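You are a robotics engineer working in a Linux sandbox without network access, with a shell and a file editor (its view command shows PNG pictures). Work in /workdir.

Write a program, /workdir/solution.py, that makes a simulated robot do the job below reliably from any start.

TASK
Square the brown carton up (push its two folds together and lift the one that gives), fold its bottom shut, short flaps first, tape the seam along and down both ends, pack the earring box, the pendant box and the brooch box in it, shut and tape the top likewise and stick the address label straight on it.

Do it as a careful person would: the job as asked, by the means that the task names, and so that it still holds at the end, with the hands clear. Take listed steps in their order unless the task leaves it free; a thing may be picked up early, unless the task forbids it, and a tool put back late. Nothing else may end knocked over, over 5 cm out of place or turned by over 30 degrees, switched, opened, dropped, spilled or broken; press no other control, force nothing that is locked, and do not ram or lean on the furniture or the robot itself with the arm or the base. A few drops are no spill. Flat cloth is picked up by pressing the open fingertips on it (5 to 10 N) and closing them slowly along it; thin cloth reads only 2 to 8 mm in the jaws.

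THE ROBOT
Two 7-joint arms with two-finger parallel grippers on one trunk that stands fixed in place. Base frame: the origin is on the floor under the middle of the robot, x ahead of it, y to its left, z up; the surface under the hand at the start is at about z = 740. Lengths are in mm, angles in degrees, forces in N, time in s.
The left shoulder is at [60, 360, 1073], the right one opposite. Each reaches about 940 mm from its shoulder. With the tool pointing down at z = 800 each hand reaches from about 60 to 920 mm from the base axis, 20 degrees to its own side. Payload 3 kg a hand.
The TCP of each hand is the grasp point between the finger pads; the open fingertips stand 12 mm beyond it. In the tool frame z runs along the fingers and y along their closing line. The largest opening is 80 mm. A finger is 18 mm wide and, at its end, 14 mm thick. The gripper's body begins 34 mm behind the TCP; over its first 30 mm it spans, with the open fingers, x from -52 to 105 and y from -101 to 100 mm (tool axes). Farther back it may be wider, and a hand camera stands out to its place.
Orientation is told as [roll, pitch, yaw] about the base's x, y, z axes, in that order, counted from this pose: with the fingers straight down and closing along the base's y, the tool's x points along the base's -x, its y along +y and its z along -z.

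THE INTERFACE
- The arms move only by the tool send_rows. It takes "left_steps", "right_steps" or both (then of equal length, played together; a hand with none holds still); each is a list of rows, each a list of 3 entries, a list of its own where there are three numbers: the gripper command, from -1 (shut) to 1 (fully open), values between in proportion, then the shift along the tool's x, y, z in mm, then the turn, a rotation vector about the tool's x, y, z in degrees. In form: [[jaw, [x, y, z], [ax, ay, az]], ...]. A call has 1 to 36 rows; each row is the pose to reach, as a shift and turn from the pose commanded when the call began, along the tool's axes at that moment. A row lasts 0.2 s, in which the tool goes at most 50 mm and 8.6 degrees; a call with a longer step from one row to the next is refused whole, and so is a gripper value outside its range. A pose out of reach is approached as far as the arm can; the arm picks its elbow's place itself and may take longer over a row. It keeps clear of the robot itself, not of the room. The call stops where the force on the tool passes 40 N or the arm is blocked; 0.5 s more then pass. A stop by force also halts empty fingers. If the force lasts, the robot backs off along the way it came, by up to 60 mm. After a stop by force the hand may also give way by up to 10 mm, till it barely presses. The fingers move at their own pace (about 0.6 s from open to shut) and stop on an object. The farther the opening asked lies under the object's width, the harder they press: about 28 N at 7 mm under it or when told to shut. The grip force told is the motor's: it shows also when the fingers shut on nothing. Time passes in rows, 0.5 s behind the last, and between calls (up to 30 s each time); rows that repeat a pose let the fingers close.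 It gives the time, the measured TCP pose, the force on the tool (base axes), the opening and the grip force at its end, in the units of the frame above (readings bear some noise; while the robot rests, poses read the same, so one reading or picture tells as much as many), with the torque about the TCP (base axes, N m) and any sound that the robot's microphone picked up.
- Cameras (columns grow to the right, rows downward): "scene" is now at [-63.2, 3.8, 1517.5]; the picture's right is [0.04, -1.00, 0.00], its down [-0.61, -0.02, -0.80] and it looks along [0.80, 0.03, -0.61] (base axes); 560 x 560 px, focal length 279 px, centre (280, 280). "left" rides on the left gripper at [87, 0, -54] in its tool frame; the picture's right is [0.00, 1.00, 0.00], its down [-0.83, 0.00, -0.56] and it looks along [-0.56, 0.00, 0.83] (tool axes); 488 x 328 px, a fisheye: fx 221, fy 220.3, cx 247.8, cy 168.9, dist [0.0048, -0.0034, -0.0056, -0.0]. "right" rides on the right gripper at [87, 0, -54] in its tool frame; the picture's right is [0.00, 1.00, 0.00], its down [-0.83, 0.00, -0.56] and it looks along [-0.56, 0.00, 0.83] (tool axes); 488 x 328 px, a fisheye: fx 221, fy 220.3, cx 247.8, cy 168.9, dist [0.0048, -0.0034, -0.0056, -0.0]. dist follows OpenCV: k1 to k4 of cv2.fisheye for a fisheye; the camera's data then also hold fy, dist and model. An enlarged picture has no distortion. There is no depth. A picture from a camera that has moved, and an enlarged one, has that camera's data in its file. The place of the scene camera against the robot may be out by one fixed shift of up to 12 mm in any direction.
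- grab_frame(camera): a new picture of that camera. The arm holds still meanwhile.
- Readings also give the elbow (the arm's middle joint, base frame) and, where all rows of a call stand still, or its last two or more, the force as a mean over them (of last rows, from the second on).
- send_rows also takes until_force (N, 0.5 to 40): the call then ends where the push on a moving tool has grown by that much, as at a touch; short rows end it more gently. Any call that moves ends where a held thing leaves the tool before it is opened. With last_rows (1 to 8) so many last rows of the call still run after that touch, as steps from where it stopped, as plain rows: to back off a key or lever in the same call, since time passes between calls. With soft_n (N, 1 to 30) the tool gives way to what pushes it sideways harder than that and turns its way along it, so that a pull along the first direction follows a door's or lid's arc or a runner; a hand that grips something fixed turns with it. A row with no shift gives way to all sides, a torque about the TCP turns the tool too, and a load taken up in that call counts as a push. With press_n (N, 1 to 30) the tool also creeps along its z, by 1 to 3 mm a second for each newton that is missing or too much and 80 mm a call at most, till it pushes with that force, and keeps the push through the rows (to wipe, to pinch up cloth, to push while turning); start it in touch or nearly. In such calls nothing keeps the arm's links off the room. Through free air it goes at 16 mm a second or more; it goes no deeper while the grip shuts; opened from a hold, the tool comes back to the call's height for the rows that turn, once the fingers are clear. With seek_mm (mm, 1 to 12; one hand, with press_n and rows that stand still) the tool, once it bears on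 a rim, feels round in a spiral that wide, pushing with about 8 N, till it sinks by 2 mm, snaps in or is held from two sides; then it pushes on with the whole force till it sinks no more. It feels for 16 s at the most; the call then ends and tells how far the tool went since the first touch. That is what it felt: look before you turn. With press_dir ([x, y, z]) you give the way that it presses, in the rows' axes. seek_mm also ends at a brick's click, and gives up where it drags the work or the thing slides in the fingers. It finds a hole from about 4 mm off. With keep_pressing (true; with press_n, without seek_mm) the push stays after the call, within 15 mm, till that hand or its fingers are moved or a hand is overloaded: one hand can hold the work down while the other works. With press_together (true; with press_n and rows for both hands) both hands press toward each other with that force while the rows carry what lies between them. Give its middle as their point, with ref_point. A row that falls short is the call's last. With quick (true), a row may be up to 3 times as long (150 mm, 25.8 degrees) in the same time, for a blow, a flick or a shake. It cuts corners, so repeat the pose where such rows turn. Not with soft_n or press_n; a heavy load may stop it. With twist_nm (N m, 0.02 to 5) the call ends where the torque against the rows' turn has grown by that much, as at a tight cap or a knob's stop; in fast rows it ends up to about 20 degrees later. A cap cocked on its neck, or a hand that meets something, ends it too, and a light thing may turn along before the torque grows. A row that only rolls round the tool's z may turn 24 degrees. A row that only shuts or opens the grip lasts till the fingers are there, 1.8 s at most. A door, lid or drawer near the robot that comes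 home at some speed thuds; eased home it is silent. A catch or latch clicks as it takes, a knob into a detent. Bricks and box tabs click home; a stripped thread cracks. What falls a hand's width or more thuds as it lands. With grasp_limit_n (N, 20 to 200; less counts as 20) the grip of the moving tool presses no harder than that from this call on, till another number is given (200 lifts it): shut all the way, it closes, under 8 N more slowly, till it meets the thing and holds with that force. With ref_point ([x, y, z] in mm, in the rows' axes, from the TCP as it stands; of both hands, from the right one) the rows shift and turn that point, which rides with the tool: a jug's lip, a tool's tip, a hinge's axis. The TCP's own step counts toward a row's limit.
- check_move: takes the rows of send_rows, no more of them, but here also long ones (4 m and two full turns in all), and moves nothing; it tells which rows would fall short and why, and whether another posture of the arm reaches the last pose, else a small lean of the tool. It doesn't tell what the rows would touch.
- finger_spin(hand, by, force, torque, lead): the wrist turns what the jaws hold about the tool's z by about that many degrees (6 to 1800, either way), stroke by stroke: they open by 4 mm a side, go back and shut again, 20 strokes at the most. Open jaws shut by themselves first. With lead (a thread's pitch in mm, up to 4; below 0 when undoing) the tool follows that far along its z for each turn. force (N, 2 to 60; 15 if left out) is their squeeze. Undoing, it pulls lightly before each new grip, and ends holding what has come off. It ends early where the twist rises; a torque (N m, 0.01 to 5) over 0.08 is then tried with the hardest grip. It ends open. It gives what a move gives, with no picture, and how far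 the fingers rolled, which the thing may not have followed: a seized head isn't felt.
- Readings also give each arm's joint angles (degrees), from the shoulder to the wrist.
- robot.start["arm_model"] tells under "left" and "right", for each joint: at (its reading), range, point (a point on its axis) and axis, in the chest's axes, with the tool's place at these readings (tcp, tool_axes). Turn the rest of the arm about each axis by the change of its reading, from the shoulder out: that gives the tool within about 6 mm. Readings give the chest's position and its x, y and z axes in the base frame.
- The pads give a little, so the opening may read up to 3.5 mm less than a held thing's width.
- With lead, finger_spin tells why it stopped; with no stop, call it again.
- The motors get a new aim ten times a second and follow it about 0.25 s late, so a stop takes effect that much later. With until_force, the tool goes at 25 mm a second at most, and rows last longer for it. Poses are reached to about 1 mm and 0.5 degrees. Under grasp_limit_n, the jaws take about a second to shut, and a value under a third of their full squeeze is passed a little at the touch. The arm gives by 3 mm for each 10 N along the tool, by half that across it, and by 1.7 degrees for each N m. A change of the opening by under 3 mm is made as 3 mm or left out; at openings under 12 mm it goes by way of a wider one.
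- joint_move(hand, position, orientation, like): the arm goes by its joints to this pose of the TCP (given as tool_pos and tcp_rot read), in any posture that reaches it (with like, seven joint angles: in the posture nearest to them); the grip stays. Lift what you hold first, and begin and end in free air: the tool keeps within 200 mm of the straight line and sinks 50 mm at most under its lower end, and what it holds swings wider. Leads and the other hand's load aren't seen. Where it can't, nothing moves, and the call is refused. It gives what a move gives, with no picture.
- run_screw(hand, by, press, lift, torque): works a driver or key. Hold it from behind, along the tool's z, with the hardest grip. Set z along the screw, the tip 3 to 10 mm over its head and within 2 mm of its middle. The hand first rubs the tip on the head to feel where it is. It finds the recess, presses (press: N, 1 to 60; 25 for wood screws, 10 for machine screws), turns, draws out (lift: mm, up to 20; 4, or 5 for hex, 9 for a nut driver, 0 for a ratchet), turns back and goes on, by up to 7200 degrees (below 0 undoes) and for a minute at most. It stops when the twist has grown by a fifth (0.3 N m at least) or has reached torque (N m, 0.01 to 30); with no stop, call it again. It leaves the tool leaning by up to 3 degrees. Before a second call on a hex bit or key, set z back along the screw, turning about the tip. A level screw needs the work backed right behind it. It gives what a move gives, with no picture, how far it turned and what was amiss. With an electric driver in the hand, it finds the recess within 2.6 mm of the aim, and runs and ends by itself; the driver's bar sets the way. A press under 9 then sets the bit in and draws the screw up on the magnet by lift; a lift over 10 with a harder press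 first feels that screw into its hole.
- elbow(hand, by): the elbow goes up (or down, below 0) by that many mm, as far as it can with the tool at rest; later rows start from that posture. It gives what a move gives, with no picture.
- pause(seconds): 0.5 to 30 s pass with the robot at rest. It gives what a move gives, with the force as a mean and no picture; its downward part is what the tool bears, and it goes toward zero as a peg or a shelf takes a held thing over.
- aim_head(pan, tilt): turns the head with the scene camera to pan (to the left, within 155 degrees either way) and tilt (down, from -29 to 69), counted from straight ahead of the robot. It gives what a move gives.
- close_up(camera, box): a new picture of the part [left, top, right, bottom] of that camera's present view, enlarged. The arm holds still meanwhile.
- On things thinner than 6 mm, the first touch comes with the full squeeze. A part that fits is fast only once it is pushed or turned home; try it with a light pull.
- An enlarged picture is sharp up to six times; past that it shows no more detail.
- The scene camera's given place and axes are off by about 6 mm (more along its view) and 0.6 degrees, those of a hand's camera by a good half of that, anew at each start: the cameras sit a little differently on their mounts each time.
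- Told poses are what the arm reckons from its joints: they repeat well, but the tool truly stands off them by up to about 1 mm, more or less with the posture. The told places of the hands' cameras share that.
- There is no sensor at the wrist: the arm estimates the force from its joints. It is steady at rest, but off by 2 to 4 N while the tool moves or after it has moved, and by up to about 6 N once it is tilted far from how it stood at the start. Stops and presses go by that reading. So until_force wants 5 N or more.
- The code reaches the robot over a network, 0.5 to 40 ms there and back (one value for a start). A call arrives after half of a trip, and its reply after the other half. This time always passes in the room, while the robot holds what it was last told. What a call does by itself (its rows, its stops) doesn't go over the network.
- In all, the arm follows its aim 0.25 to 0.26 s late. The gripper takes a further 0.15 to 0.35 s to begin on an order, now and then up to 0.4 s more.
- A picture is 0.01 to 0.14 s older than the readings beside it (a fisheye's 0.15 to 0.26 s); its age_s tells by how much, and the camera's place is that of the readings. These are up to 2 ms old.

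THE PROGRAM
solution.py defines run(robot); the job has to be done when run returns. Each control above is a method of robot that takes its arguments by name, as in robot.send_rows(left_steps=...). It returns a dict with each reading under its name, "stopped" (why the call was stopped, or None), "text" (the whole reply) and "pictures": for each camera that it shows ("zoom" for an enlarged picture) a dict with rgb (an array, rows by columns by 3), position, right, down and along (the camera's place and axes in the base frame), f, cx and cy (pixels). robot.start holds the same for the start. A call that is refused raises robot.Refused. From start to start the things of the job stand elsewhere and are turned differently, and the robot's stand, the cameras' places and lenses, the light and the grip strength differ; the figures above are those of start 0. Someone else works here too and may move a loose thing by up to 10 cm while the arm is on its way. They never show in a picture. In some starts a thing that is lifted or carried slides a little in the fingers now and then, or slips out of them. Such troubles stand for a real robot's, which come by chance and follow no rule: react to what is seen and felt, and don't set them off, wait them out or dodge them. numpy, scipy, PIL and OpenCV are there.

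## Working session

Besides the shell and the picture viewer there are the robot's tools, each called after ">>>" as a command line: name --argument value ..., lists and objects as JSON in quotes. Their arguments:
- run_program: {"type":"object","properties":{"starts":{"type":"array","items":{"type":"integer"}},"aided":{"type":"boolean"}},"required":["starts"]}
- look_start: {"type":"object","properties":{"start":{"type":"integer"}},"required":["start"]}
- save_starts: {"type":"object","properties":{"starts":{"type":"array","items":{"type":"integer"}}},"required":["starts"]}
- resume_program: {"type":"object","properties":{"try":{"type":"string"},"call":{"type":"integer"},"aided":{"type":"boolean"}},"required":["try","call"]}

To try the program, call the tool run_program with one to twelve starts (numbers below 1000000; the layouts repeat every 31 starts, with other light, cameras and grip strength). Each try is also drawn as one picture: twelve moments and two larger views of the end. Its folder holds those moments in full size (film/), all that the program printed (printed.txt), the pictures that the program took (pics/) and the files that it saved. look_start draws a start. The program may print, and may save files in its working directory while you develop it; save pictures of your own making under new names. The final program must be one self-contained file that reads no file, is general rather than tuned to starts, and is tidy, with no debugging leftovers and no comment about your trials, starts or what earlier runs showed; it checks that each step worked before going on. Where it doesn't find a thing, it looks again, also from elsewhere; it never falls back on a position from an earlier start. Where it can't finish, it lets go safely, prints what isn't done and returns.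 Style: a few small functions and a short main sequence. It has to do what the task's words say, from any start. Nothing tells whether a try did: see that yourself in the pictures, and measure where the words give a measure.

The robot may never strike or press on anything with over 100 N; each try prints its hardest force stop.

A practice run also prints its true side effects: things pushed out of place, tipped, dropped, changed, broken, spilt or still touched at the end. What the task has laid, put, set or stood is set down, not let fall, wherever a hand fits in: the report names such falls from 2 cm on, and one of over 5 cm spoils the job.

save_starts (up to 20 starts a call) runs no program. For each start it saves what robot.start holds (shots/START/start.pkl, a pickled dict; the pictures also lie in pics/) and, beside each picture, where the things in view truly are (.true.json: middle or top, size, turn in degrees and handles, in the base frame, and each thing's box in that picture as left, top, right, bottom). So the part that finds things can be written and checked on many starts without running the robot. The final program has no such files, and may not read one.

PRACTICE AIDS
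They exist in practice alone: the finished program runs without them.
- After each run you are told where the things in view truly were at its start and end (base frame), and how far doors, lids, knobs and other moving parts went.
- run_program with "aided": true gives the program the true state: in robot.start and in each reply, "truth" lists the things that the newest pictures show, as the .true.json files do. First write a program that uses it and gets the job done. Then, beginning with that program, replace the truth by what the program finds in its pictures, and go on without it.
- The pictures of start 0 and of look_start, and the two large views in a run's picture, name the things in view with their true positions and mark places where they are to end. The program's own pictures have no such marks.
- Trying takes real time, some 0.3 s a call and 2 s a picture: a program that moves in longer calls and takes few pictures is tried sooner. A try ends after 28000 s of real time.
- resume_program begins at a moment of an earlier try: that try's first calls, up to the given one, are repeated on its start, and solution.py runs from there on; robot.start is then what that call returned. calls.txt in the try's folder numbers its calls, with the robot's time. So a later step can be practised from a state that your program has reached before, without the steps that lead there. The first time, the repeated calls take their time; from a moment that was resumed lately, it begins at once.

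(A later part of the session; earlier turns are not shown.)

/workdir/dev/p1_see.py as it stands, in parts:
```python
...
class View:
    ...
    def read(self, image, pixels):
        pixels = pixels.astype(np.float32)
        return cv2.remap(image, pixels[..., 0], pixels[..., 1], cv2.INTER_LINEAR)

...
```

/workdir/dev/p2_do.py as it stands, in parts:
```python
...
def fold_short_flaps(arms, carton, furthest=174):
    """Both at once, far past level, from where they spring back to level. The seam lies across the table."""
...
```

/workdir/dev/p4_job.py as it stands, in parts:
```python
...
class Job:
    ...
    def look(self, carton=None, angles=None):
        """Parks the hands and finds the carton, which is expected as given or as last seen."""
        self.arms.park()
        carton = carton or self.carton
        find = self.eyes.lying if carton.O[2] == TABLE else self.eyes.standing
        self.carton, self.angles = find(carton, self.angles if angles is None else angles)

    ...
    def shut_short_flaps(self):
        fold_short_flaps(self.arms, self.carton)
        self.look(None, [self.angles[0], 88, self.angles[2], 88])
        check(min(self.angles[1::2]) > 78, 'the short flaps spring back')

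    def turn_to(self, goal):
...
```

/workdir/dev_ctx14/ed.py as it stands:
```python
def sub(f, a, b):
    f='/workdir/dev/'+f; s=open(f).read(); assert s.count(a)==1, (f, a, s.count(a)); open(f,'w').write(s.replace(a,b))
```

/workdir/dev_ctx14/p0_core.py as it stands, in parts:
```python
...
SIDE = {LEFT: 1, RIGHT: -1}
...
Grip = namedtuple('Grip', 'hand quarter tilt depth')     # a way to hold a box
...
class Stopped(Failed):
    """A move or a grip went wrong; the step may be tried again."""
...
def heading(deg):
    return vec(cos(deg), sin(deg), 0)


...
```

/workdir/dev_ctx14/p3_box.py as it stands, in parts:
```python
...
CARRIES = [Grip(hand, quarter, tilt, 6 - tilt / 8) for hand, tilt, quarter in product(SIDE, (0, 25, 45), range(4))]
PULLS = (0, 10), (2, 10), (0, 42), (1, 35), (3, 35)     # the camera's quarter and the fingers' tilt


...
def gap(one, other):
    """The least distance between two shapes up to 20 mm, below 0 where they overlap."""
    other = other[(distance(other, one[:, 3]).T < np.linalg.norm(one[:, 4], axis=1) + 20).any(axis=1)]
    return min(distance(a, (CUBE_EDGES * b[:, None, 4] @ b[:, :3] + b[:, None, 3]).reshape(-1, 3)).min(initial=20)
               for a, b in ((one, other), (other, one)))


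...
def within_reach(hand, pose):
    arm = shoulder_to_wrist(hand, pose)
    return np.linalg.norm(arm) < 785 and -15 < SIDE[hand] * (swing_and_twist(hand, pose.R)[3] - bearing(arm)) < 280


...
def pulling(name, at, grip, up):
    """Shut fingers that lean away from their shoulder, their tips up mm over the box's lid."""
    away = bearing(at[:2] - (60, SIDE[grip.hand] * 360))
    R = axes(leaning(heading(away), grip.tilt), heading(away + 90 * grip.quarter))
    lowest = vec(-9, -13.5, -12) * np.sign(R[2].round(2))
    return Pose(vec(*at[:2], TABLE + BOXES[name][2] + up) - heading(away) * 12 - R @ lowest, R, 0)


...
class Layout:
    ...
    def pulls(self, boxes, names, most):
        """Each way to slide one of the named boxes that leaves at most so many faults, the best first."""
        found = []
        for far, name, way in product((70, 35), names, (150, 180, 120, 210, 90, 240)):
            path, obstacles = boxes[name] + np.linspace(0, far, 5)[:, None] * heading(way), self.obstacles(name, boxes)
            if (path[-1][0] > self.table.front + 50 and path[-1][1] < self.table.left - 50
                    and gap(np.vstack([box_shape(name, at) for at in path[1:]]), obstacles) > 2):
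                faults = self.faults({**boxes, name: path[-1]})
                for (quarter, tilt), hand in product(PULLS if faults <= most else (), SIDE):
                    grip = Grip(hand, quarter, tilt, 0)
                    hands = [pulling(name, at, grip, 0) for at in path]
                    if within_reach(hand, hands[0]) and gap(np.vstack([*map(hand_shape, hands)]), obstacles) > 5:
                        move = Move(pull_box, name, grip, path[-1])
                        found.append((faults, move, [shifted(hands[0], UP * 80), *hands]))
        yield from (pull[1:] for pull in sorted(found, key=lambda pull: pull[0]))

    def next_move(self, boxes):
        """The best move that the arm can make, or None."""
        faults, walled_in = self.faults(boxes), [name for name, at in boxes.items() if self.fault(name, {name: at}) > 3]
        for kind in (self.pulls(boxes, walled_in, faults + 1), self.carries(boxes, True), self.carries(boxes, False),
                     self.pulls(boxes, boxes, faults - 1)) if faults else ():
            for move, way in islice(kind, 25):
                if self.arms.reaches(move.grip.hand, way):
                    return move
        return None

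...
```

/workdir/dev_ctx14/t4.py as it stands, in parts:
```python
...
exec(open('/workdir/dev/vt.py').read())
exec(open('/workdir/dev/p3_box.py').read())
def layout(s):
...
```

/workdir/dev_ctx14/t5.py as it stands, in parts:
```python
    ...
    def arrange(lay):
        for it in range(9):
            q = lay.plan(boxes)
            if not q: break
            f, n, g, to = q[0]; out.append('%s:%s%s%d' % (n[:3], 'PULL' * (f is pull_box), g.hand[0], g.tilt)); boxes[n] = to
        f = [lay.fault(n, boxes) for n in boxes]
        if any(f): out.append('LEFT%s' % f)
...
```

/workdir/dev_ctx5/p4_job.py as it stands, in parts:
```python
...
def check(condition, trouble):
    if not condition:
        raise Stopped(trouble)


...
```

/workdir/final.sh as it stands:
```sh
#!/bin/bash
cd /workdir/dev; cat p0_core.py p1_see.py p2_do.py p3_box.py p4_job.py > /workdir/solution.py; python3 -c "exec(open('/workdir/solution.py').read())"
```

```bash
cd /workdir && cp -r dev dev_ctx15 && cat > /tmp/ed1.py <<'EOF'
exec(open('/workdir/dev/ed.py').read())
sub('p3_box.py', '''    """Shut fingers that lean away from their shoulder, their tips up mm over the box's lid."""''',
 '''    """Shut fingers that lean away from their shoulder, their tips over the lid, the grip's depth before its middle."""''')
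sub('p3_box.py', '- heading(away) * 12 - R @ lowest', '- heading(away) * grip.depth - R @ lowest')
sub('p3_box.py', '''PULLS = (0, 10), (2, 10), (0, 42), (1, 35), (3, 35)     # the camera's quarter and the fingers' tilt
''', '''PULLS = [Grip(hand, *lean, depth) for depth in (2, 12)      # pressed near its edge, a box is apt to rock
         for lean in ((0, 10), (2, 10), (0, 42), (1, 35), (3, 35)) for hand in SIDE]
''')
sub('p3_box.py', '''                for (quarter, tilt), hand in product(PULLS if faults <= most else (), SIDE):
                    grip = Grip(hand, quarter, tilt, 0)
                    hands = [pulling(name, at, grip, 0) for at in path]
                    if within_reach(hand, hands[0]) and gap(np.vstack([*map(hand_shape, hands)]), obstacles) > 5:
''', '''                for grip in PULLS if faults <= most else ():
                    hands = [pulling(name, at, grip, 0) for at in path]
                    if within_reach(grip.hand, hands[0]) and gap(np.vstack([*map(hand_shape, hands)]), obstacles) > 5:
''')
sub('p4_job.py', '''        fold_short_flaps(self.arms, self.carton)
        self.look(None, [self.angles[0], 88, self.angles[2], 88])
        check(min(self.angles[1::2]) > 78, 'the short flaps spring back')
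''', '''        for level in (84.5, 78):        # one that stands up a little may wedge the long flaps
            fold_short_flaps(self.arms, self.carton)
            self.look(None, [self.angles[0], 88, self.angles[2], 88])
            if min(self.angles[1::2]) > level:
                return
        raise Stopped('the short flaps spring back')
''')
EOF
python3 /tmp/ed1.py && awk 'length>120' dev/p?_*.py; sed -i "s/'%s:%s%s%d' % (n\[:3\], 'PULL' \* (f is pull_box), g.hand\[0\], g.tilt)/'%s:%s%s%d' % (n[:3], 'PULL%d' % g.depth * (f is pull_box), g.hand[0], g.tilt)/" dev/t5.py; (python3 dev/t5.py 0 1 2 3 4 5 6 7 8 9 10 11 12 13 14 15 > t5_a.txt 2>&1 & python3 dev/t5.py 16 17 18 19 20 21 22 23 24 25 26 27 28 29 30 > t5_b.txt 2>&1; wait); cat t5_a.txt t5_b.txt
```

```text
0 -172 ear:l0 | | | | 0s 23
1 -116 ear:l25 pen:l0 bro:l0 | | | | 0s 43
2 -165 ear:l0 bro:l45 | | | | 1s 40
3 -180 ear:l0 bro:l0 | | | | 0s 58
4 -130 bro:l0 | | | | 0s 22
5 -180 bro:PULL2r10 ear:l0 bro:l0 | | | | 2s 66
6 -180 pen:PULL12r35 bro:l25 pen:r45 | | | | 2s 28
7 -180 ear:l0 bro:l25 | | | | 0s 50
8 -160 ear:l25 bro:l25 | | | | 1s 52
9 -165 pen:PULL2l10 ear:l25 pen:r25 bro:r45 bro:r25 | | | | 10s 81
10 -77 ear:l0 bro:l0 | | | | 1s 38
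11 -180 ear:l25 | | | | 0s 15
12 -115 pen:PULL2l10 pen:l0 bro:l0 | | | | 1s 46
13 -153 bro:l0 | | | | 0s 32
14 -180 pen:PULL2r35 pen:PULL2r42 pen:PULL2r42 ear:l0 pen:PULL2r10 pen:l0 | | | | 5s 43
15 -138 pen:PULL2l10 ear:l0 bro:l25 | | | | 1s 38
16 -180 ear:l0 pen:l0 bro:l45 | | | | 1s 46
17 -143 ear:l0 bro:l0 | | | | 0s 47
18 -180 ear:l0 pen:l0 bro:l0 | | | | 1s 64
19 -128 ear:l0 | | | | 0s 10
20 -180 pen:PULL2l42 bro:l0 | | | | 1s 34
21 -180 pen:PULL2l10 | | | | 1s 12
22 -180 ear:l25 pen:l25 bro:l0 | | | | 0s 50
23 -138 ear:PULL2r10 bro:PULL2r42 ear:l0 pen:l0 bro:l45 | | | | 7s 59
24 -140 ear:l0 pen:l45 | | | | 1s 38
25 -138 bro:l25 | | | | 0s 16
26 -158 ear:l0 pen:l0 bro:l0 | | | | 1s 54
27 -180 pen:PULL2l10 bro:l0 | | | | 1s 43
28 -155 pen:PULL2r10 ear:l0 pen:l25 | | | | 1s 34
29 -95 pen:PULL2r42 pen:l25 bro:l0 | | | | 1s 44
30 -180 bro:PULL2l10 ear:l0 | | | | 1s 34
```

```bash
cd /workdir && sed -i 's/islice(kind, 25)/islice(kind, 40)/' dev/p3_box.py && ./mp.sh
```

```text
(no output)
```

>>> run_program --starts '[242,240,231,223,222,226,229,232,237,245,246,247]' --aided true

```text
start 242: the program ran to its end; ended at 937 s after 383 calls; force stops 0; side effects: none; picture: runs/093_start242/film.png
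truly, at the start (base frame, mm): brown carton middle [698.0, -102.0, 742.0], turned -77.0 degrees; earring box middle [682.0, 225.0, 755.0], turned -7.0 degrees; brown carton inside top [654.0, -111.0, 818.0], turned -77.0 degrees; pendant box middle [688.0, 338.0, 754.0], turned -88.0 degrees; brooch box middle [841.0, 82.0, 756.0], turned 75.0 degrees; address label middle [828.0, 275.0, 815.0], turned -69.0 degrees; brown carton left bottom flap middle [607.0, -86.0, 748.0], turned to 0.0 degrees (shut 90.0, open 0.0); brown carton front bottom flap middle [611.0, -121.0, 742.0], turned to 0.0 degrees (shut 90.0, open 0.0); brown carton back bottom flap middle [643.0, -267.0, 751.0], turned to 0.0 degrees (shut 90.0, open 0.0); brown carton left wall middle [690.0, -67.0, 748.0], turned to 2.0 degrees (shut 90.0, open 0.0); brown carton back wall middle [730.0, -248.0, 751.0], turned to 178.0 degrees (shut 90.0, open 0.0); label feeder middle [853.0, 285.0, 777.0], turned -69.0 degrees; brown carton left top flap middle [773.0, -49.0, 748.0], turned to 0.0 degrees (shut 90.0, open 0.0); brown carton front top flap middle [784.0, -82.0, 742.0], turned to 0.0 degrees (shut 90.0, open 0.0); brown carton back top flap middle [817.0, -229.0, 751.0], turned to 0.0 degrees (shut 90.0, open 0.0)
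truly, at the end (base frame, mm): brown carton middle [672.0, -204.0, 792.0], turned 167.0 degrees; brooch box middle [688.0, -122.0, 817.0], turned 77.0 degrees; address label middle [693.0, -96.0, 845.0], turned -103.0 degrees; red tape gun middle [777.0, -523.0, 769.0], turned 7.0 degrees; brown carton front top flap middle [681.0, -167.0, 843.0], turned to 90.2 degrees (shut 90.0, open 0.0)
truly, parts that move: brown carton left bottom flap turns from 90 (shut) to 0 (open) degrees: 0 at the start, 0 to 168 on the way, 89.7 at the end; brown carton front bottom flap turns from 90 (shut) to 0 (open) degrees: 0 at the start, 0 to 90.3 on the way, 90 at the end; brown carton back bottom flap turns from 90 (shut) to 0 (open) degrees: 0 at the start, 0 to 90.3 on the way, 90 at the end; brown carton left wall turns from 90 (shut) to 0 (open) degrees: 2 at the start, 2 to 135 on the way, 87.8 at the end; brown carton back wall turns from 90 (shut) to 0 (open) degrees: 178 at the start, 45 to 178 on the way, 92.2 at the end; brown carton left top flap turns from 90 (shut) to 0 (open) degrees: 0 at the start, 0 to 163.7 on the way, 90 at the end; brown carton front top flap turns from 90 (shut) to 0 (open) degrees: 0 at the start, -95.9 to 90.3 on the way, 90.2 at the end; brown carton back top flap turns from 90 (shut) to 0 (open) degrees: 0 at the start, -96.4 to 90.3 on the way, 90.3 at the end
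The carton is packed, taped and labelled.

start 240: the program ran to its end; ended at 1087 s after 503 calls; force stops 0; side effects: none; picture: runs/093_start240/film.png
truly, at the start (base frame, mm): brown carton middle [705.0, -203.0, 742.0], turned -77.0 degrees; earring box middle [758.0, -5.0, 755.0], turned 154.0 degrees; brown carton inside top [661.0, -213.0, 818.0], turned -77.0 degrees; pendant box middle [696.0, 188.0, 754.0], turned -93.0 degrees; brooch box middle [877.0, -12.0, 756.0], turned 0.0 degrees; address label middle [838.0, 142.0, 815.0], turned -83.0 degrees; brown carton back bottom flap middle [652.0, -369.0, 751.0], turned to 0.0 degrees (shut 90.0, open 0.0); brown carton front bottom flap middle [618.0, -223.0, 742.0], turned to 0.0 degrees (shut 90.0, open 0.0); brown carton left bottom flap middle [614.0, -188.0, 748.0], turned to 0.0 degrees (shut 90.0, open 0.0); brown carton back wall middle [739.0, -349.0, 751.0], turned to 178.0 degrees (shut 90.0, open 0.0); brown carton left wall middle [697.0, -169.0, 748.0], turned to 2.0 degrees (shut 90.0, open 0.0); label feeder middle [864.0, 145.0, 777.0], turned -83.0 degrees; brown carton back top flap middle [825.0, -329.0, 751.0], turned to 0.0 degrees (shut 90.0, open 0.0); brown carton front top flap middle [791.0, -183.0, 742.0], turned to 0.0 degrees (shut 90.0, open 0.0); brown carton left top flap middle [780.0, -150.0, 748.0], turned to 0.0 degrees (shut 90.0, open 0.0)
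truly, at the end (base frame, mm): brown carton middle [671.0, -208.0, 793.0], turned 168.0 degrees; brooch box middle [688.0, -122.0, 817.0], turned 78.0 degrees; address label middle [689.0, -100.0, 845.0], turned -102.0 degrees; brown carton front top flap middle [679.0, -170.0, 843.0], turned to 90.2 degrees (shut 90.0, open 0.0)
truly, parts that move: brown carton back bottom flap turns from 90 (shut) to 0 (open) degrees: 0 at the start, 0 to 90.3 on the way, 89.9 at the end; brown carton front bottom flap turns from 90 (shut) to 0 (open) degrees: 0 at the start, 0 to 90.3 on the way, 90 at the end; brown carton left bottom flap turns from 90 (shut) to 0 (open) degrees: 0 at the start, 0 to 165.8 on the way, 89.7 at the end; brown carton back wall turns from 90 (shut) to 0 (open) degrees: 178 at the start, 45 to 178 on the way, 92.6 at the end; brown carton left wall turns from 90 (shut) to 0 (open) degrees: 2 at the start, 2 to 135 on the way, 87.4 at the end; brown carton back top flap turns from 90 (shut) to 0 (open) degrees: 0 at the start, -96.8 to 90.3 on the way, 90.3 at the end; brown carton front top flap turns from 90 (shut) to 0 (open) degrees: 0 at the start, -94.3 to 90.3 on the way, 90.2 at the end; brown carton left top flap turns from 90 (shut) to 0 (open) degrees: 0 at the start, 0 to 166.1 on the way, 90 at the end
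The carton is packed, taped and labelled.

start 231: the program ran to its end; ended at 1088 s after 460 calls; force stops 0; side effects: none; picture: runs/093_start231/film.png
truly, at the start (base frame, mm): brown carton middle [683.0, -167.0, 742.0], turned -65.0 degrees; earring box middle [678.0, 63.0, 755.0], turned 5.0 degrees; brown carton inside top [642.0, -186.0, 818.0], turned -65.0 degrees; pendant box middle [831.0, 13.0, 754.0], turned -101.0 degrees; brooch box middle [623.0, 157.0, 756.0], turned -129.0 degrees; address label middle [827.0, 145.0, 815.0], turned -107.0 degrees; brown carton back bottom flap middle [667.0, -341.0, 751.0], turned to 0.0 degrees (shut 90.0, open 0.0); brown carton front bottom flap middle [602.0, -205.0, 742.0], turned to 0.0 degrees (shut 90.0, open 0.0); brown carton back wall middle [747.0, -303.0, 751.0], turned to 178.0 degrees (shut 90.0, open 0.0); brown carton left bottom flap middle [591.0, -172.0, 748.0], turned to 0.0 degrees (shut 90.0, open 0.0); brown carton left wall middle [668.0, -136.0, 748.0], turned to 2.0 degrees (shut 90.0, open 0.0); brown carton back top flap middle [827.0, -265.0, 751.0], turned to 0.0 degrees (shut 90.0, open 0.0); brown carton front top flap middle [763.0, -129.0, 742.0], turned to 0.0 degrees (shut 90.0, open 0.0); brown carton left top flap middle [744.0, -99.0, 748.0], turned to 0.0 degrees (shut 90.0, open 0.0); carton leaflet middle [1006.0, -245.0, 873.0], turned -90.0 degrees; label feeder middle [851.0, 138.0, 777.0], turned -107.0 degrees
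truly, at the end (base frame, mm): brown carton middle [628.0, -260.0, 792.0], turned 176.0 degrees; brooch box middle [632.0, -175.0, 817.0], turned -94.0 degrees; address label middle [632.0, -150.0, 845.0], turned -94.0 degrees; brown carton front top flap middle [631.0, -222.0, 843.0], turned to 90.2 degrees (shut 90.0, open 0.0); brown carton right top flap middle [558.0, -177.0, 839.0], turned to 90.0 degrees (shut 90.0, open 0.0); brown carton right wall middle [520.0, -175.0, 792.0], turned to 88.4 degrees (shut 90.0, open 0.0); brown carton left top flap middle [705.0, -189.0, 839.0], turned to 90.0 degrees (shut 90.0, open 0.0); brown carton back top flap middle [632.0, -144.0, 843.0], turned to 90.3 degrees (shut 90.0, open 0.0)
truly, parts that move: brown carton back bottom flap turns from 90 (shut) to 0 (open) degrees: 0 at the start, 0 to 90.3 on the way, 90 at the end; brown carton front bottom flap turns from 90 (shut) to 0 (open) degrees: 0 at the start, 0 to 90.3 on the way, 90 at the end; brown carton back wall turns from 90 (shut) to 0 (open) degrees: 178 at the start, 45 to 178 on the way, 91.6 at the end; brown carton left bottom flap turns from 90 (shut) to 0 (open) degrees: 0 at the start, 0 to 165.7 on the way, 89.7 at the end; brown carton left wall turns from 90 (shut) to 0 (open) degrees: 2 at the start, 2 to 135 on the way, 88.4 at the end; brown carton back top flap turns from 90 (shut) to 0 (open) degrees: 0 at the start, -95.8 to 90.3 on the way, 90.3 at the end; brown carton front top flap turns from 90 (shut) to 0 (open) degrees: 0 at the start, -95.7 to 90.3 on the way, 90.2 at the end; brown carton left top flap turns from 90 (shut) to 0 (open) degrees: 0 at the start, 0 to 167.8 on the way, 90 at the end
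The carton is packed, taped and labelled.

start 223: the program ran to its end; ended at 1037 s after 427 calls; force stops 0; side effects: none; picture: runs/093_start223/film.png
truly, at the start (base frame, mm): brown carton middle [730.0, -254.0, 742.0], turned -99.0 degrees; earring box middle [653.0, 165.0, 755.0], turned -102.0 degrees; brown carton inside top [686.0, -247.0, 818.0], turned -99.0 degrees; pendant box middle [860.0, -89.0, 754.0], turned -171.0 degrees; brooch box middle [732.0, 80.0, 756.0], turned -1.0 degrees; address label middle [840.0, 35.0, 815.0], turned -90.0 degrees; brown carton back bottom flap middle [618.0, -388.0, 751.0], turned to 0.0 degrees (shut 90.0, open 0.0); brown carton front bottom flap middle [642.0, -240.0, 742.0], turned to 0.0 degrees (shut 90.0, open 0.0); brown carton left bottom flap middle [652.0, -206.0, 748.0], turned to 0.0 degrees (shut 90.0, open 0.0); brown carton back wall middle [706.0, -402.0, 751.0], turned to 178.0 degrees (shut 90.0, open 0.0); brown carton left wall middle [735.0, -219.0, 748.0], turned to 2.0 degrees (shut 90.0, open 0.0); label feeder middle [866.0, 35.0, 777.0], turned -90.0 degrees; brown carton back top flap middle [794.0, -416.0, 751.0], turned to 0.0 degrees (shut 90.0, open 0.0); brown carton front top flap middle [818.0, -268.0, 742.0], turned to 0.0 degrees (shut 90.0, open 0.0); brown carton left top flap middle [819.0, -233.0, 748.0], turned to 0.0 degrees (shut 90.0, open 0.0)
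truly, at the end (base frame, mm): brown carton middle [631.0, -245.0, 792.0], turned 176.0 degrees; brown carton inside top [637.0, -169.0, 748.0], turned 176.0 degrees; brooch box middle [631.0, -159.0, 817.0], turned 86.0 degrees; address label middle [639.0, -136.0, 845.0], turned -94.0 degrees; brown carton front top flap middle [634.0, -207.0, 843.0], turned to 90.2 degrees (shut 90.0, open 0.0); brown carton right top flap middle [562.0, -162.0, 839.0], turned to 90.0 degrees (shut 90.0, open 0.0); red tape gun middle [757.0, -621.0, 769.0], turned 9.0 degrees; brown carton right wall middle [523.0, -160.0, 792.0], turned to 88.4 degrees (shut 90.0, open 0.0); brown carton left top flap middle [708.0, -175.0, 839.0], turned to 90.0 degrees (shut 90.0, open 0.0); brown carton front bottom flap middle [634.0, -207.0, 742.0], turned to 90.0 degrees (shut 90.0, open 0.0); brown carton back top flap middle [636.0, -130.0, 843.0], turned to 90.3 degrees (shut 90.0, open 0.0)
truly, parts that move: brown carton back bottom flap turns from 90 (shut) to 0 (open) degrees: 0 at the start, 0 to 90.3 on the way, 90 at the end; brown carton front bottom flap turns from 90 (shut) to 0 (open) degrees: 0 at the start, 0 to 90.3 on the way, 90 at the end; brown carton left bottom flap turns from 90 (shut) to 0 (open) degrees: 0 at the start, 0 to 166.2 on the way, 89.7 at the end; brown carton back wall turns from 90 (shut) to 0 (open) degrees: 178 at the start, 45 to 178 on the way, 91.6 at the end; brown carton left wall turns from 90 (shut) to 0 (open) degrees: 2 at the start, 2 to 135 on the way, 88.4 at the end; brown carton back top flap turns from 90 (shut) to 0 (open) degrees: 0 at the start, -95.8 to 90.3 on the way, 90.3 at the end; brown carton front top flap turns from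 90 (shut) to 0 (open) degrees: 0 at the start, -95.5 to 90.3 on the way, 90.2 at the end; brown carton left top flap turns from 90 (shut) to 0 (open) degrees: 0 at the start, 0 to 162.8 on the way, 90 at the end
The carton is packed, taped and labelled.

start 222: the program ran to its end; ended at 1004 s after 496 calls; force stops 0; side effects: none; picture: runs/093_start222/film.png
truly, at the start (base frame, mm): brown carton middle [715.0, -270.0, 742.0], turned -90.0 degrees; earring box middle [597.0, -24.0, 755.0], turned 143.0 degrees; brown carton inside top [670.0, -270.0, 818.0], turned -90.0 degrees; pendant box middle [698.0, 119.0, 754.0], turned -50.0 degrees; brooch box middle [749.0, -40.0, 756.0], turned 151.0 degrees; address label middle [840.0, -15.0, 815.0], turned -90.0 degrees; brown carton front bottom flap middle [626.0, -270.0, 742.0], turned to 0.0 degrees (shut 90.0, open 0.0); brown carton back bottom flap middle [626.0, -420.0, 751.0], turned to 0.0 degrees (shut 90.0, open 0.0); brown carton left bottom flap middle [630.0, -235.0, 748.0], turned to 0.0 degrees (shut 90.0, open 0.0); brown carton left wall middle [715.0, -235.0, 748.0], turned to 2.0 degrees (shut 90.0, open 0.0); brown carton back wall middle [715.0, -420.0, 751.0], turned to 178.0 degrees (shut 90.0, open 0.0); brown carton left top flap middle [800.0, -235.0, 748.0], turned to 0.0 degrees (shut 90.0, open 0.0); brown carton front top flap middle [804.0, -270.0, 742.0], turned to 0.0 degrees (shut 90.0, open 0.0); brown carton back top flap middle [804.0, -420.0, 751.0], turned to 0.0 degrees (shut 90.0, open 0.0); label feeder middle [866.0, -15.0, 777.0], turned -90.0 degrees
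truly, at the end (base frame, mm): brown carton middle [634.0, -255.0, 792.0], turned 175.0 degrees; earring box middle [638.0, -171.0, 758.0], turned -4.0 degrees; pendant box middle [638.0, -172.0, 787.0], turned 176.0 degrees; brooch box middle [635.0, -171.0, 817.0], turned 176.0 degrees; address label middle [640.0, -144.0, 845.0], turned -95.0 degrees; brown carton front top flap middle [637.0, -217.0, 843.0], turned to 90.2 degrees (shut 90.0, open 0.0); brown carton right top flap middle [565.0, -170.0, 839.0], turned to 90.0 degrees (shut 90.0, open 0.0); brown carton right wall middle [527.0, -168.0, 792.0], turned to 88.1 degrees (shut 90.0, open 0.0); brown carton left top flap middle [712.0, -185.0, 839.0], turned to 90.0 degrees (shut 90.0, open 0.0); red tape gun middle [760.0, -671.0, 769.0], turned 9.0 degrees; brown carton front bottom flap middle [637.0, -217.0, 742.0], turned to 90.0 degrees (shut 90.0, open 0.0); brown carton back top flap middle [639.0, -139.0, 843.0], turned to 90.3 degrees (shut 90.0, open 0.0)
truly, parts that move: brown carton front bottom flap turns from 90 (shut) to 0 (open) degrees: 0 at the start, 0 to 90.3 on the way, 90 at the end; brown carton back bottom flap turns from 90 (shut) to 0 (open) degrees: 0 at the start, 0 to 90.3 on the way, 90 at the end; brown carton left bottom flap turns from 90 (shut) to 0 (open) degrees: 0 at the start, 0 to 165.9 on the way, 89.7 at the end; brown carton left wall turns from 90 (shut) to 0 (open) degrees: 2 at the start, 2 to 135 on the way, 88.1 at the end; brown carton back wall turns from 90 (shut) to 0 (open) degrees: 178 at the start, 45 to 178 on the way, 91.9 at the end; brown carton left top flap turns from 90 (shut) to 0 (open) degrees: 0 at the start, 0 to 168.1 on the way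, 90 at the end; brown carton front top flap turns from 90 (shut) to 0 (open) degrees: 0 at the start, -96.3 to 90.3 on the way, 90.2 at the end; brown carton back top flap turns from 90 (shut) to 0 (open) degrees: 0 at the start, -96.8 to 90.3 on the way, 90.3 at the end
The carton is packed, taped and labelled.

start 226: the program ran to its end; ended at 1138 s after 738 calls; force stops 0; side effects: none; picture: runs/093_start226/film.png
truly, at the start (base frame, mm): brown carton middle [739.0, -160.0, 742.0], turned -114.0 degrees; earring box middle [632.0, 47.0, 755.0], turned -144.0 degrees; brown carton inside top [699.0, -141.0, 818.0], turned -114.0 degrees; pendant box middle [631.0, 229.0, 754.0], turned -140.0 degrees; brooch box middle [729.0, 51.0, 756.0], turned -166.0 degrees; address label middle [747.0, 199.0, 815.0], turned -79.0 degrees; brown carton back bottom flap middle [597.0, -260.0, 751.0], turned to 0.0 degrees (shut 90.0, open 0.0); brown carton right bottom flap middle [586.0, -293.0, 744.0], turned to -0.0 degrees (shut 90.0, open 0.0); label feeder middle [772.0, 203.0, 777.0], turned -79.0 degrees; brown carton front bottom flap middle [658.0, -123.0, 742.0], turned to 0.0 degrees (shut 90.0, open 0.0); brown carton back wall middle [678.0, -296.0, 751.0], turned to 178.0 degrees (shut 90.0, open 0.0); brown carton left bottom flap middle [676.0, -93.0, 748.0], turned to 0.0 degrees (shut 90.0, open 0.0); brown carton left wall middle [754.0, -128.0, 748.0], turned to 2.0 degrees (shut 90.0, open 0.0); brown carton back top flap middle [759.0, -333.0, 751.0], turned to 0.0 degrees (shut 90.0, open 0.0); brown carton front top flap middle [820.0, -196.0, 742.0], turned to 0.0 degrees (shut 90.0, open 0.0); brown carton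 left top flap middle [831.0, -163.0, 748.0], turned to 0.0 degrees (shut 90.0, open 0.0)
truly, at the end (base frame, mm): brown carton middle [633.0, -234.0, 792.0], turned 176.0 degrees; brooch box middle [637.0, -149.0, 817.0], turned 86.0 degrees; address label middle [643.0, -125.0, 845.0], turned -94.0 degrees; brown carton front top flap middle [636.0, -196.0, 843.0], turned to 90.2 degrees (shut 90.0, open 0.0); brown carton right top flap middle [563.0, -151.0, 839.0], turned to 90.0 degrees (shut 90.0, open 0.0); brown carton right wall middle [525.0, -149.0, 792.0], turned to 88.3 degrees (shut 90.0, open 0.0); red tape gun middle [809.0, -550.0, 769.0], turned -5.0 degrees
truly, parts that move: brown carton back bottom flap turns from 90 (shut) to 0 (open) degrees: 0 at the start, 0 to 90.3 on the way, 90 at the end; brown carton right bottom flap turns from 90 (shut) to 0 (open) degrees: -0 at the start, -0 to 167.5 on the way, 89.8 at the end; brown carton front bottom flap turns from 90 (shut) to 0 (open) degrees: 0 at the start, 0 to 90.3 on the way, 90 at the end; brown carton back wall turns from 90 (shut) to 0 (open) degrees: 178 at the start, 45.1 to 178 on the way, 91.7 at the end; brown carton left bottom flap turns from 90 (shut) to 0 (open) degrees: 0 at the start, 0 to 164.9 on the way, 89.7 at the end; brown carton left wall turns from 90 (shut) to 0 (open) degrees: 2 at the start, 2 to 134.9 on the way, 88.3 at the end; brown carton back top flap turns from 90 (shut) to 0 (open) degrees: 0 at the start, -96.4 to 90.3 on the way, 90.3 at the end; brown carton front top flap turns from 90 (shut) to 0 (open) degrees: 0 at the start, -95.3 to 90.3 on the way, 90.2 at the end
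The carton is packed, taped and labelled.

start 229: the program ran to its end; ended at 1044 s after 454 calls; force stops 0; side effects: none; picture: runs/093_start229/film.png
truly, at the start (base frame, mm): brown carton middle [714.0, -146.0, 742.0], turned -79.0 degrees; earring box middle [784.0, 292.0, 755.0], turned -101.0 degrees; brown carton inside top [670.0, -155.0, 818.0], turned -79.0 degrees; pendant box middle [772.0, 144.0, 754.0], turned 150.0 degrees; brooch box middle [685.0, 35.0, 756.0], turned -64.0 degrees; address label middle [882.0, 154.0, 815.0], turned -108.0 degrees; brown carton back bottom flap middle [656.0, -310.0, 751.0], turned to 0.0 degrees (shut 90.0, open 0.0); brown carton front bottom flap middle [627.0, -163.0, 742.0], turned to 0.0 degrees (shut 90.0, open 0.0); brown carton left bottom flap middle [624.0, -128.0, 748.0], turned to 0.0 degrees (shut 90.0, open 0.0); brown carton back wall middle [743.0, -293.0, 751.0], turned to 178.0 degrees (shut 90.0, open 0.0); brown carton left wall middle [707.0, -112.0, 748.0], turned to 2.0 degrees (shut 90.0, open 0.0); brown carton back top flap middle [830.0, -276.0, 751.0], turned to 0.0 degrees (shut 90.0, open 0.0); brown carton front top flap middle [801.0, -129.0, 742.0], turned to 0.0 degrees (shut 90.0, open 0.0); brown carton left top flap middle [791.0, -95.0, 748.0], turned to 0.0 degrees (shut 90.0, open 0.0); red tape gun middle [815.0, -517.0, 769.0], turned -10.0 degrees
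truly, at the end (base frame, mm): brown carton middle [668.0, -182.0, 792.0], turned 168.0 degrees; brooch box middle [678.0, -97.0, 817.0], turned -102.0 degrees; address label middle [691.0, -75.0, 845.0], turned -103.0 degrees
truly, parts that move: brown carton back bottom flap turns from 90 (shut) to 0 (open) degrees: 0 at the start, 0 to 90.3 on the way, 90 at the end; brown carton front bottom flap turns from 90 (shut) to 0 (open) degrees: 0 at the start, 0 to 90.3 on the way, 90 at the end; brown carton left bottom flap turns from 90 (shut) to 0 (open) degrees: 0 at the start, 0 to 166.9 on the way, 89.7 at the end; brown carton back wall turns from 90 (shut) to 0 (open) degrees: 178 at the start, 45 to 178 on the way, 91.8 at the end; brown carton left wall turns from 90 (shut) to 0 (open) degrees: 2 at the start, 2 to 135 on the way, 88.1 at the end; brown carton back top flap turns from 90 (shut) to 0 (open) degrees: 0 at the start, -97.4 to 90.3 on the way, 90.3 at the end; brown carton front top flap turns from 90 (shut) to 0 (open) degrees: 0 at the start, -94.2 to 90.3 on the way, 90.2 at the end; brown carton left top flap turns from 90 (shut) to 0 (open) degrees: 0 at the start, 0 to 162.9 on the way, 90 at the end
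The carton is packed, taped and labelled.

start 232: the program ran to its end; ended at 1030 s after 436 calls; force stops 0; side effects: none; picture: runs/093_start232/film.png
truly, at the start (base frame, mm): brown carton middle [673.0, -141.0, 742.0], turned -82.0 degrees; earring box middle [674.0, 140.0, 755.0], turned -143.0 degrees; brown carton inside top [629.0, -148.0, 818.0], turned -82.0 degrees; pendant box middle [776.0, 242.0, 754.0], turned 165.0 degrees; brooch box middle [786.0, 50.0, 756.0], turned -171.0 degrees; address label middle [895.0, 163.0, 815.0], turned -112.0 degrees; brown carton back bottom flap middle [606.0, -302.0, 751.0], turned to 0.0 degrees (shut 90.0, open 0.0); brown carton front bottom flap middle [585.0, -154.0, 742.0], turned to 0.0 degrees (shut 90.0, open 0.0); brown carton left bottom flap middle [584.0, -118.0, 748.0], turned to 0.0 degrees (shut 90.0, open 0.0); brown carton back wall middle [694.0, -290.0, 751.0], turned to 178.0 degrees (shut 90.0, open 0.0); brown carton left wall middle [668.0, -107.0, 748.0], turned to 2.0 degrees (shut 90.0, open 0.0); brown carton back top flap middle [782.0, -278.0, 751.0], turned to 0.0 degrees (shut 90.0, open 0.0); brown carton left top flap middle [753.0, -95.0, 748.0], turned to 0.0 degrees (shut 90.0, open 0.0)
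truly, at the end (base frame, mm): brown carton middle [670.0, -205.0, 792.0], turned 167.0 degrees; brooch box middle [685.0, -123.0, 817.0], turned -101.0 degrees; address label middle [669.0, -92.0, 845.0], turned -104.0 degrees; brown carton front top flap middle [678.0, -168.0, 843.0], turned to 90.2 degrees (shut 90.0, open 0.0)
truly, parts that move: brown carton back bottom flap turns from 90 (shut) to 0 (open) degrees: 0 at the start, 0 to 90.3 on the way, 90 at the end; brown carton front bottom flap turns from 90 (shut) to 0 (open) degrees: 0 at the start, 0 to 90.3 on the way, 90 at the end; brown carton left bottom flap turns from 90 (shut) to 0 (open) degrees: 0 at the start, 0 to 167.3 on the way, 89.7 at the end; brown carton back wall turns from 90 (shut) to 0 (open) degrees: 178 at the start, 45 to 178 on the way, 91.6 at the end; brown carton left wall turns from 90 (shut) to 0 (open) degrees: 2 at the start, 2 to 135 on the way, 88.4 at the end; brown carton back top flap turns from 90 (shut) to 0 (open) degrees: 0 at the start, -96.6 to 90.3 on the way, 90.3 at the end; brown carton left top flap turns from 90 (shut) to 0 (open) degrees: 0 at the start, 0 to 162.5 on the way, 90 at the end; brown carton right bottom flap turns from 90 (shut) to 0 (open) degrees: -0 at the start, -0 to 162.9 on the way, 89.8 at the end
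The carton is packed, taped and labelled.

start 237: the program ran to its end; ended at 1106 s after 473 calls; force stops 0; side effects: none; picture: runs/093_start237/film.png
truly, at the start (base frame, mm): brown carton middle [650.0, -164.0, 742.0], turned -91.0 degrees; earring box middle [621.0, 175.0, 755.0], turned 40.0 degrees; brown carton inside top [605.0, -164.0, 818.0], turned -91.0 degrees; pendant box middle [736.0, 119.0, 754.0], turned -112.0 degrees; brooch box middle [718.0, 1.0, 756.0], turned -144.0 degrees; address label middle [841.0, 148.0, 815.0], turned -83.0 degrees; brown carton back bottom flap middle [559.0, -313.0, 751.0], turned to 0.0 degrees (shut 90.0, open 0.0); brown carton front bottom flap middle [561.0, -163.0, 742.0], turned to 0.0 degrees (shut 90.0, open 0.0); brown carton left bottom flap middle [565.0, -128.0, 748.0], turned to 0.0 degrees (shut 90.0, open 0.0); brown carton back wall middle [648.0, -314.0, 751.0], turned to 178.0 degrees (shut 90.0, open 0.0); brown carton left wall middle [650.0, -129.0, 748.0], turned to 2.0 degrees (shut 90.0, open 0.0); brown carton back top flap middle [737.0, -315.0, 751.0], turned to 0.0 degrees (shut 90.0, open 0.0); brown carton front top flap middle [739.0, -165.0, 742.0], turned to 0.0 degrees (shut 90.0, open 0.0); brown carton left top flap middle [735.0, -130.0, 748.0], turned to 0.0 degrees (shut 90.0, open 0.0); label feeder middle [867.0, 151.0, 777.0], turned -83.0 degrees
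truly, at the end (base frame, mm): brown carton middle [631.0, -245.0, 792.0], turned 175.0 degrees; brooch box middle [635.0, -164.0, 817.0], turned -94.0 degrees; address label middle [637.0, -136.0, 845.0], turned -95.0 degrees; brown carton front top flap middle [634.0, -207.0, 843.0], turned to 90.2 degrees (shut 90.0, open 0.0); brown carton right top flap middle [562.0, -162.0, 839.0], turned to 90.0 degrees (shut 90.0, open 0.0); brown carton right wall middle [524.0, -160.0, 792.0], turned to 88.4 degrees (shut 90.0, open 0.0); red tape gun middle [767.0, -601.0, 769.0], turned 4.0 degrees; brown carton left top flap middle [709.0, -175.0, 839.0], turned to 90.0 degrees (shut 90.0, open 0.0); brown carton front bottom flap middle [634.0, -207.0, 742.0], turned to 90.0 degrees (shut 90.0, open 0.0); brown carton back top flap middle [636.0, -130.0, 843.0], turned to 90.3 degrees (shut 90.0, open 0.0)
truly, parts that move: brown carton back bottom flap turns from 90 (shut) to 0 (open) degrees: 0 at the start, 0 to 90.3 on the way, 90 at the end; brown carton front bottom flap turns from 90 (shut) to 0 (open) degrees: 0 at the start, 0 to 90.3 on the way, 90 at the end; brown carton left bottom flap turns from 90 (shut) to 0 (open) degrees: 0 at the start, 0 to 166.7 on the way, 89.7 at the end; brown carton back wall turns from 90 (shut) to 0 (open) degrees: 178 at the start, 45 to 178 on the way, 91.6 at the end; brown carton left wall turns from 90 (shut) to 0 (open) degrees: 2 at the start, 2 to 135 on the way, 88.4 at the end; brown carton back top flap turns from 90 (shut) to 0 (open) degrees: 0 at the start, -97.7 to 90.3 on the way, 90.3 at the end; brown carton front top flap turns from 90 (shut) to 0 (open) degrees: 0 at the start, -95.3 to 90.3 on the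 way, 90.2 at the end; brown carton left top flap turns from 90 (shut) to 0 (open) degrees: 0 at the start, 0 to 162.3 on the way, 90 at the end
The carton is packed, taped and labelled.

start 245: the program ran to its end; ended at 1026 s after 430 calls; force stops 0; side effects: none; picture: runs/093_start245/film.png
truly, at the start (base frame, mm): brown carton middle [679.0, -154.0, 742.0], turned -84.0 degrees; earring box middle [618.0, 64.0, 755.0], turned -135.0 degrees; brown carton inside top [635.0, -159.0, 818.0], turned -84.0 degrees; pendant box middle [713.0, 58.0, 754.0], turned -2.0 degrees; brooch box middle [658.0, 216.0, 756.0], turned -20.0 degrees; address label middle [828.0, 102.0, 815.0], turned -75.0 degrees; brown carton back bottom flap middle [607.0, -312.0, 751.0], turned to 0.0 degrees (shut 90.0, open 0.0); brown carton back wall middle [695.0, -303.0, 751.0], turned to 178.0 degrees (shut 90.0, open 0.0); brown carton back top flap middle [783.0, -293.0, 751.0], turned to 0.0 degrees (shut 90.0, open 0.0); brown carton front bottom flap middle [591.0, -163.0, 742.0], turned to 0.0 degrees (shut 90.0, open 0.0); brown carton left bottom flap middle [591.0, -128.0, 748.0], turned to 0.0 degrees (shut 90.0, open 0.0); brown carton left wall middle [675.0, -119.0, 748.0], turned to 2.0 degrees (shut 90.0, open 0.0); brown carton front top flap middle [767.0, -144.0, 742.0], turned to 0.0 degrees (shut 90.0, open 0.0); brown carton left top flap middle [760.0, -110.0, 748.0], turned to 0.0 degrees (shut 90.0, open 0.0); label feeder middle [853.0, 109.0, 777.0], turned -75.0 degrees; carton leaflet middle [967.0, -210.0, 873.0], turned -92.0 degrees
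truly, at the end (base frame, mm): brown carton middle [629.0, -244.0, 793.0], turned 175.0 degrees; brooch box middle [628.0, -160.0, 817.0], turned -98.0 degrees; address label middle [636.0, -132.0, 845.0], turned -96.0 degrees; brown carton front top flap middle [633.0, -206.0, 843.0], turned to 90.2 degrees (shut 90.0, open 0.0); brown carton right top flap middle [560.0, -158.0, 838.0], turned to 92.3 degrees (shut 90.0, open 0.0); brown carton right wall middle [522.0, -156.0, 792.0], turned to 87.5 degrees (shut 90.0, open 0.0); brown carton left top flap middle [706.0, -175.0, 838.0], turned to 91.5 degrees (shut 90.0, open 0.0); brown carton back top flap middle [634.0, -128.0, 843.0], turned to 90.3 degrees (shut 90.0, open 0.0)
truly, parts that move: brown carton back bottom flap turns from 90 (shut) to 0 (open) degrees: 0 at the start, 0 to 90.3 on the way, 90 at the end; brown carton back wall turns from 90 (shut) to 0 (open) degrees: 178 at the start, 45.2 to 178 on the way, 92.5 at the end; brown carton back top flap turns from 90 (shut) to 0 (open) degrees: 0 at the start, -95.7 to 90.4 on the way, 90.3 at the end; brown carton front bottom flap turns from 90 (shut) to 0 (open) degrees: 0 at the start, 0 to 90.3 on the way, 90 at the end; brown carton left bottom flap turns from 90 (shut) to 0 (open) degrees: 0 at the start, 0 to 164.7 on the way, 89.7 at the end; brown carton left wall turns from 90 (shut) to 0 (open) degrees: 2 at the start, 2 to 134.8 on the way, 87.5 at the end; brown carton front top flap turns from 90 (shut) to 0 (open) degrees: 0 at the start, -95.1 to 90.4 on the way, 90.2 at the end; brown carton left top flap turns from 90 (shut) to 0 (open) degrees: 0 at the start, 0 to 166.5 on the way, 91.5 at the end
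The carton is packed, taped and labelled.

start 246: the program ran to its end; ended at 977 s after 452 calls; force stops 0; side effects: none; picture: runs/093_start246/film.png
truly, at the start (base frame, mm): brown carton middle [650.0, -111.0, 742.0], turned -82.0 degrees; earring box middle [672.0, 292.0, 755.0], turned -49.0 degrees; brown carton inside top [606.0, -117.0, 818.0], turned -82.0 degrees; pendant box middle [829.0, 68.0, 754.0], turned 56.0 degrees; brooch box middle [632.0, 69.0, 756.0], turned 122.0 degrees; address label middle [857.0, 222.0, 815.0], turned -80.0 degrees; brown carton back bottom flap middle [584.0, -272.0, 751.0], turned to 0.0 degrees (shut 90.0, open 0.0); brown carton front bottom flap middle [563.0, -124.0, 742.0], turned to 0.0 degrees (shut 90.0, open 0.0); brown carton left bottom flap middle [561.0, -88.0, 748.0], turned to 0.0 degrees (shut 90.0, open 0.0); brown carton back wall middle [672.0, -259.0, 751.0], turned to 178.0 degrees (shut 90.0, open 0.0); brown carton left wall middle [645.0, -76.0, 748.0], turned to 2.0 degrees (shut 90.0, open 0.0); label feeder middle [883.0, 226.0, 777.0], turned -80.0 degrees; brown carton back top flap middle [760.0, -246.0, 751.0], turned to 0.0 degrees (shut 90.0, open 0.0); brown carton front top flap middle [738.0, -98.0, 742.0], turned to 0.0 degrees (shut 90.0, open 0.0); brown carton left top flap middle [729.0, -64.0, 748.0], turned to 0.0 degrees (shut 90.0, open 0.0)
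truly, at the end (base frame, mm): brown carton middle [628.0, -168.0, 792.0], turned 176.0 degrees; brooch box middle [632.0, -82.0, 817.0], turned 85.0 degrees; address label middle [639.0, -59.0, 845.0], turned -94.0 degrees; red tape gun middle [749.0, -489.0, 769.0], turned -5.0 degrees; brown carton front top flap middle [631.0, -130.0, 843.0], turned to 90.2 degrees (shut 90.0, open 0.0)
truly, parts that move: brown carton back bottom flap turns from 90 (shut) to 0 (open) degrees: 0 at the start, 0 to 90.3 on the way, 90 at the end; brown carton front bottom flap turns from 90 (shut) to 0 (open) degrees: 0 at the start, 0 to 90.3 on the way, 90 at the end; brown carton left bottom flap turns from 90 (shut) to 0 (open) degrees: 0 at the start, 0 to 164.6 on the way, 89.7 at the end; brown carton back wall turns from 90 (shut) to 0 (open) degrees: 178 at the start, 45 to 178 on the way, 91.6 at the end; brown carton left wall turns from 90 (shut) to 0 (open) degrees: 2 at the start, 2 to 135 on the way, 88.4 at the end; brown carton back top flap turns from 90 (shut) to 0 (open) degrees: 0 at the start, -96.7 to 90.3 on the way, 90.3 at the end; brown carton front top flap turns from 90 (shut) to 0 (open) degrees: 0 at the start, -95.6 to 90.3 on the way, 90.2 at the end; brown carton left top flap turns from 90 (shut) to 0 (open) degrees: 0 at the start, 0 to 161.3 on the way, 90 at the end
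The carton is packed, taped and labelled.

start 247: the program ran to its end; ended at 978 s after 431 calls; force stops 0; side effects: none; picture: runs/093_start247/film.png
truly, at the start (base frame, mm): brown carton middle [715.0, -170.0, 742.0], turned -90.0 degrees; earring box middle [615.0, 4.0, 755.0], turned -58.0 degrees; brown carton inside top [670.0, -170.0, 818.0], turned -90.0 degrees; pendant box middle [643.0, 169.0, 754.0], turned 24.0 degrees; brooch box middle [782.0, 193.0, 756.0], turned -168.0 degrees; address label middle [840.0, 85.0, 815.0], turned -90.0 degrees; label feeder middle [866.0, 85.0, 777.0], turned -90.0 degrees; brown carton back bottom flap middle [626.0, -320.0, 751.0], turned to 0.0 degrees (shut 90.0, open 0.0); brown carton front bottom flap middle [626.0, -170.0, 742.0], turned to 0.0 degrees (shut 90.0, open 0.0); brown carton left bottom flap middle [630.0, -135.0, 748.0], turned to 0.0 degrees (shut 90.0, open 0.0); brown carton left wall middle [715.0, -135.0, 748.0], turned to 2.0 degrees (shut 90.0, open 0.0); brown carton back wall middle [715.0, -320.0, 751.0], turned to 178.0 degrees (shut 90.0, open 0.0); brown carton left top flap middle [800.0, -135.0, 748.0], turned to 0.0 degrees (shut 90.0, open 0.0)
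truly, at the end (base frame, mm): brown carton middle [631.0, -256.0, 792.0], turned 175.0 degrees; brooch box middle [635.0, -175.0, 817.0], turned -95.0 degrees; address label middle [640.0, -145.0, 845.0], turned -95.0 degrees; brown carton front top flap middle [634.0, -218.0, 843.0], turned to 90.2 degrees (shut 90.0, open 0.0); brown carton right top flap middle [563.0, -172.0, 839.0], turned to 90.0 degrees (shut 90.0, open 0.0); red tape gun middle [761.0, -569.0, 769.0], turned 9.0 degrees; brown carton right wall middle [525.0, -169.0, 792.0], turned to 88.5 degrees (shut 90.0, open 0.0); brown carton left top flap middle [709.0, -187.0, 839.0], turned to 90.0 degrees (shut 90.0, open 0.0); brown carton back top flap middle [638.0, -141.0, 843.0], turned to 90.3 degrees (shut 90.0, open 0.0)
truly, parts that move: brown carton back bottom flap turns from 90 (shut) to 0 (open) degrees: 0 at the start, 0 to 90.3 on the way, 90 at the end; brown carton front bottom flap turns from 90 (shut) to 0 (open) degrees: 0 at the start, 0 to 90.3 on the way, 90 at the end; brown carton left bottom flap turns from 90 (shut) to 0 (open) degrees: 0 at the start, 0 to 161.9 on the way, 89.7 at the end; brown carton left wall turns from 90 (shut) to 0 (open) degrees: 2 at the start, 2 to 135 on the way, 88.5 at the end; brown carton back wall turns from 90 (shut) to 0 (open) degrees: 178 at the start, 45 to 178 on the way, 91.5 at the end; brown carton left top flap turns from 90 (shut) to 0 (open) degrees: 0 at the start, 0 to 166.4 on the way, 90 at the end; brown carton right bottom flap turns from 90 (shut) to 0 (open) degrees: -0 at the start, -0 to 166.8 on the way, 89.7 at the end; brown carton back top flap turns from 90 (shut) to 0 (open) degrees: 0 at the start, -96.1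 to 90.3 on the way, 90.3 at the end
The carton is packed, taped and labelled.
```

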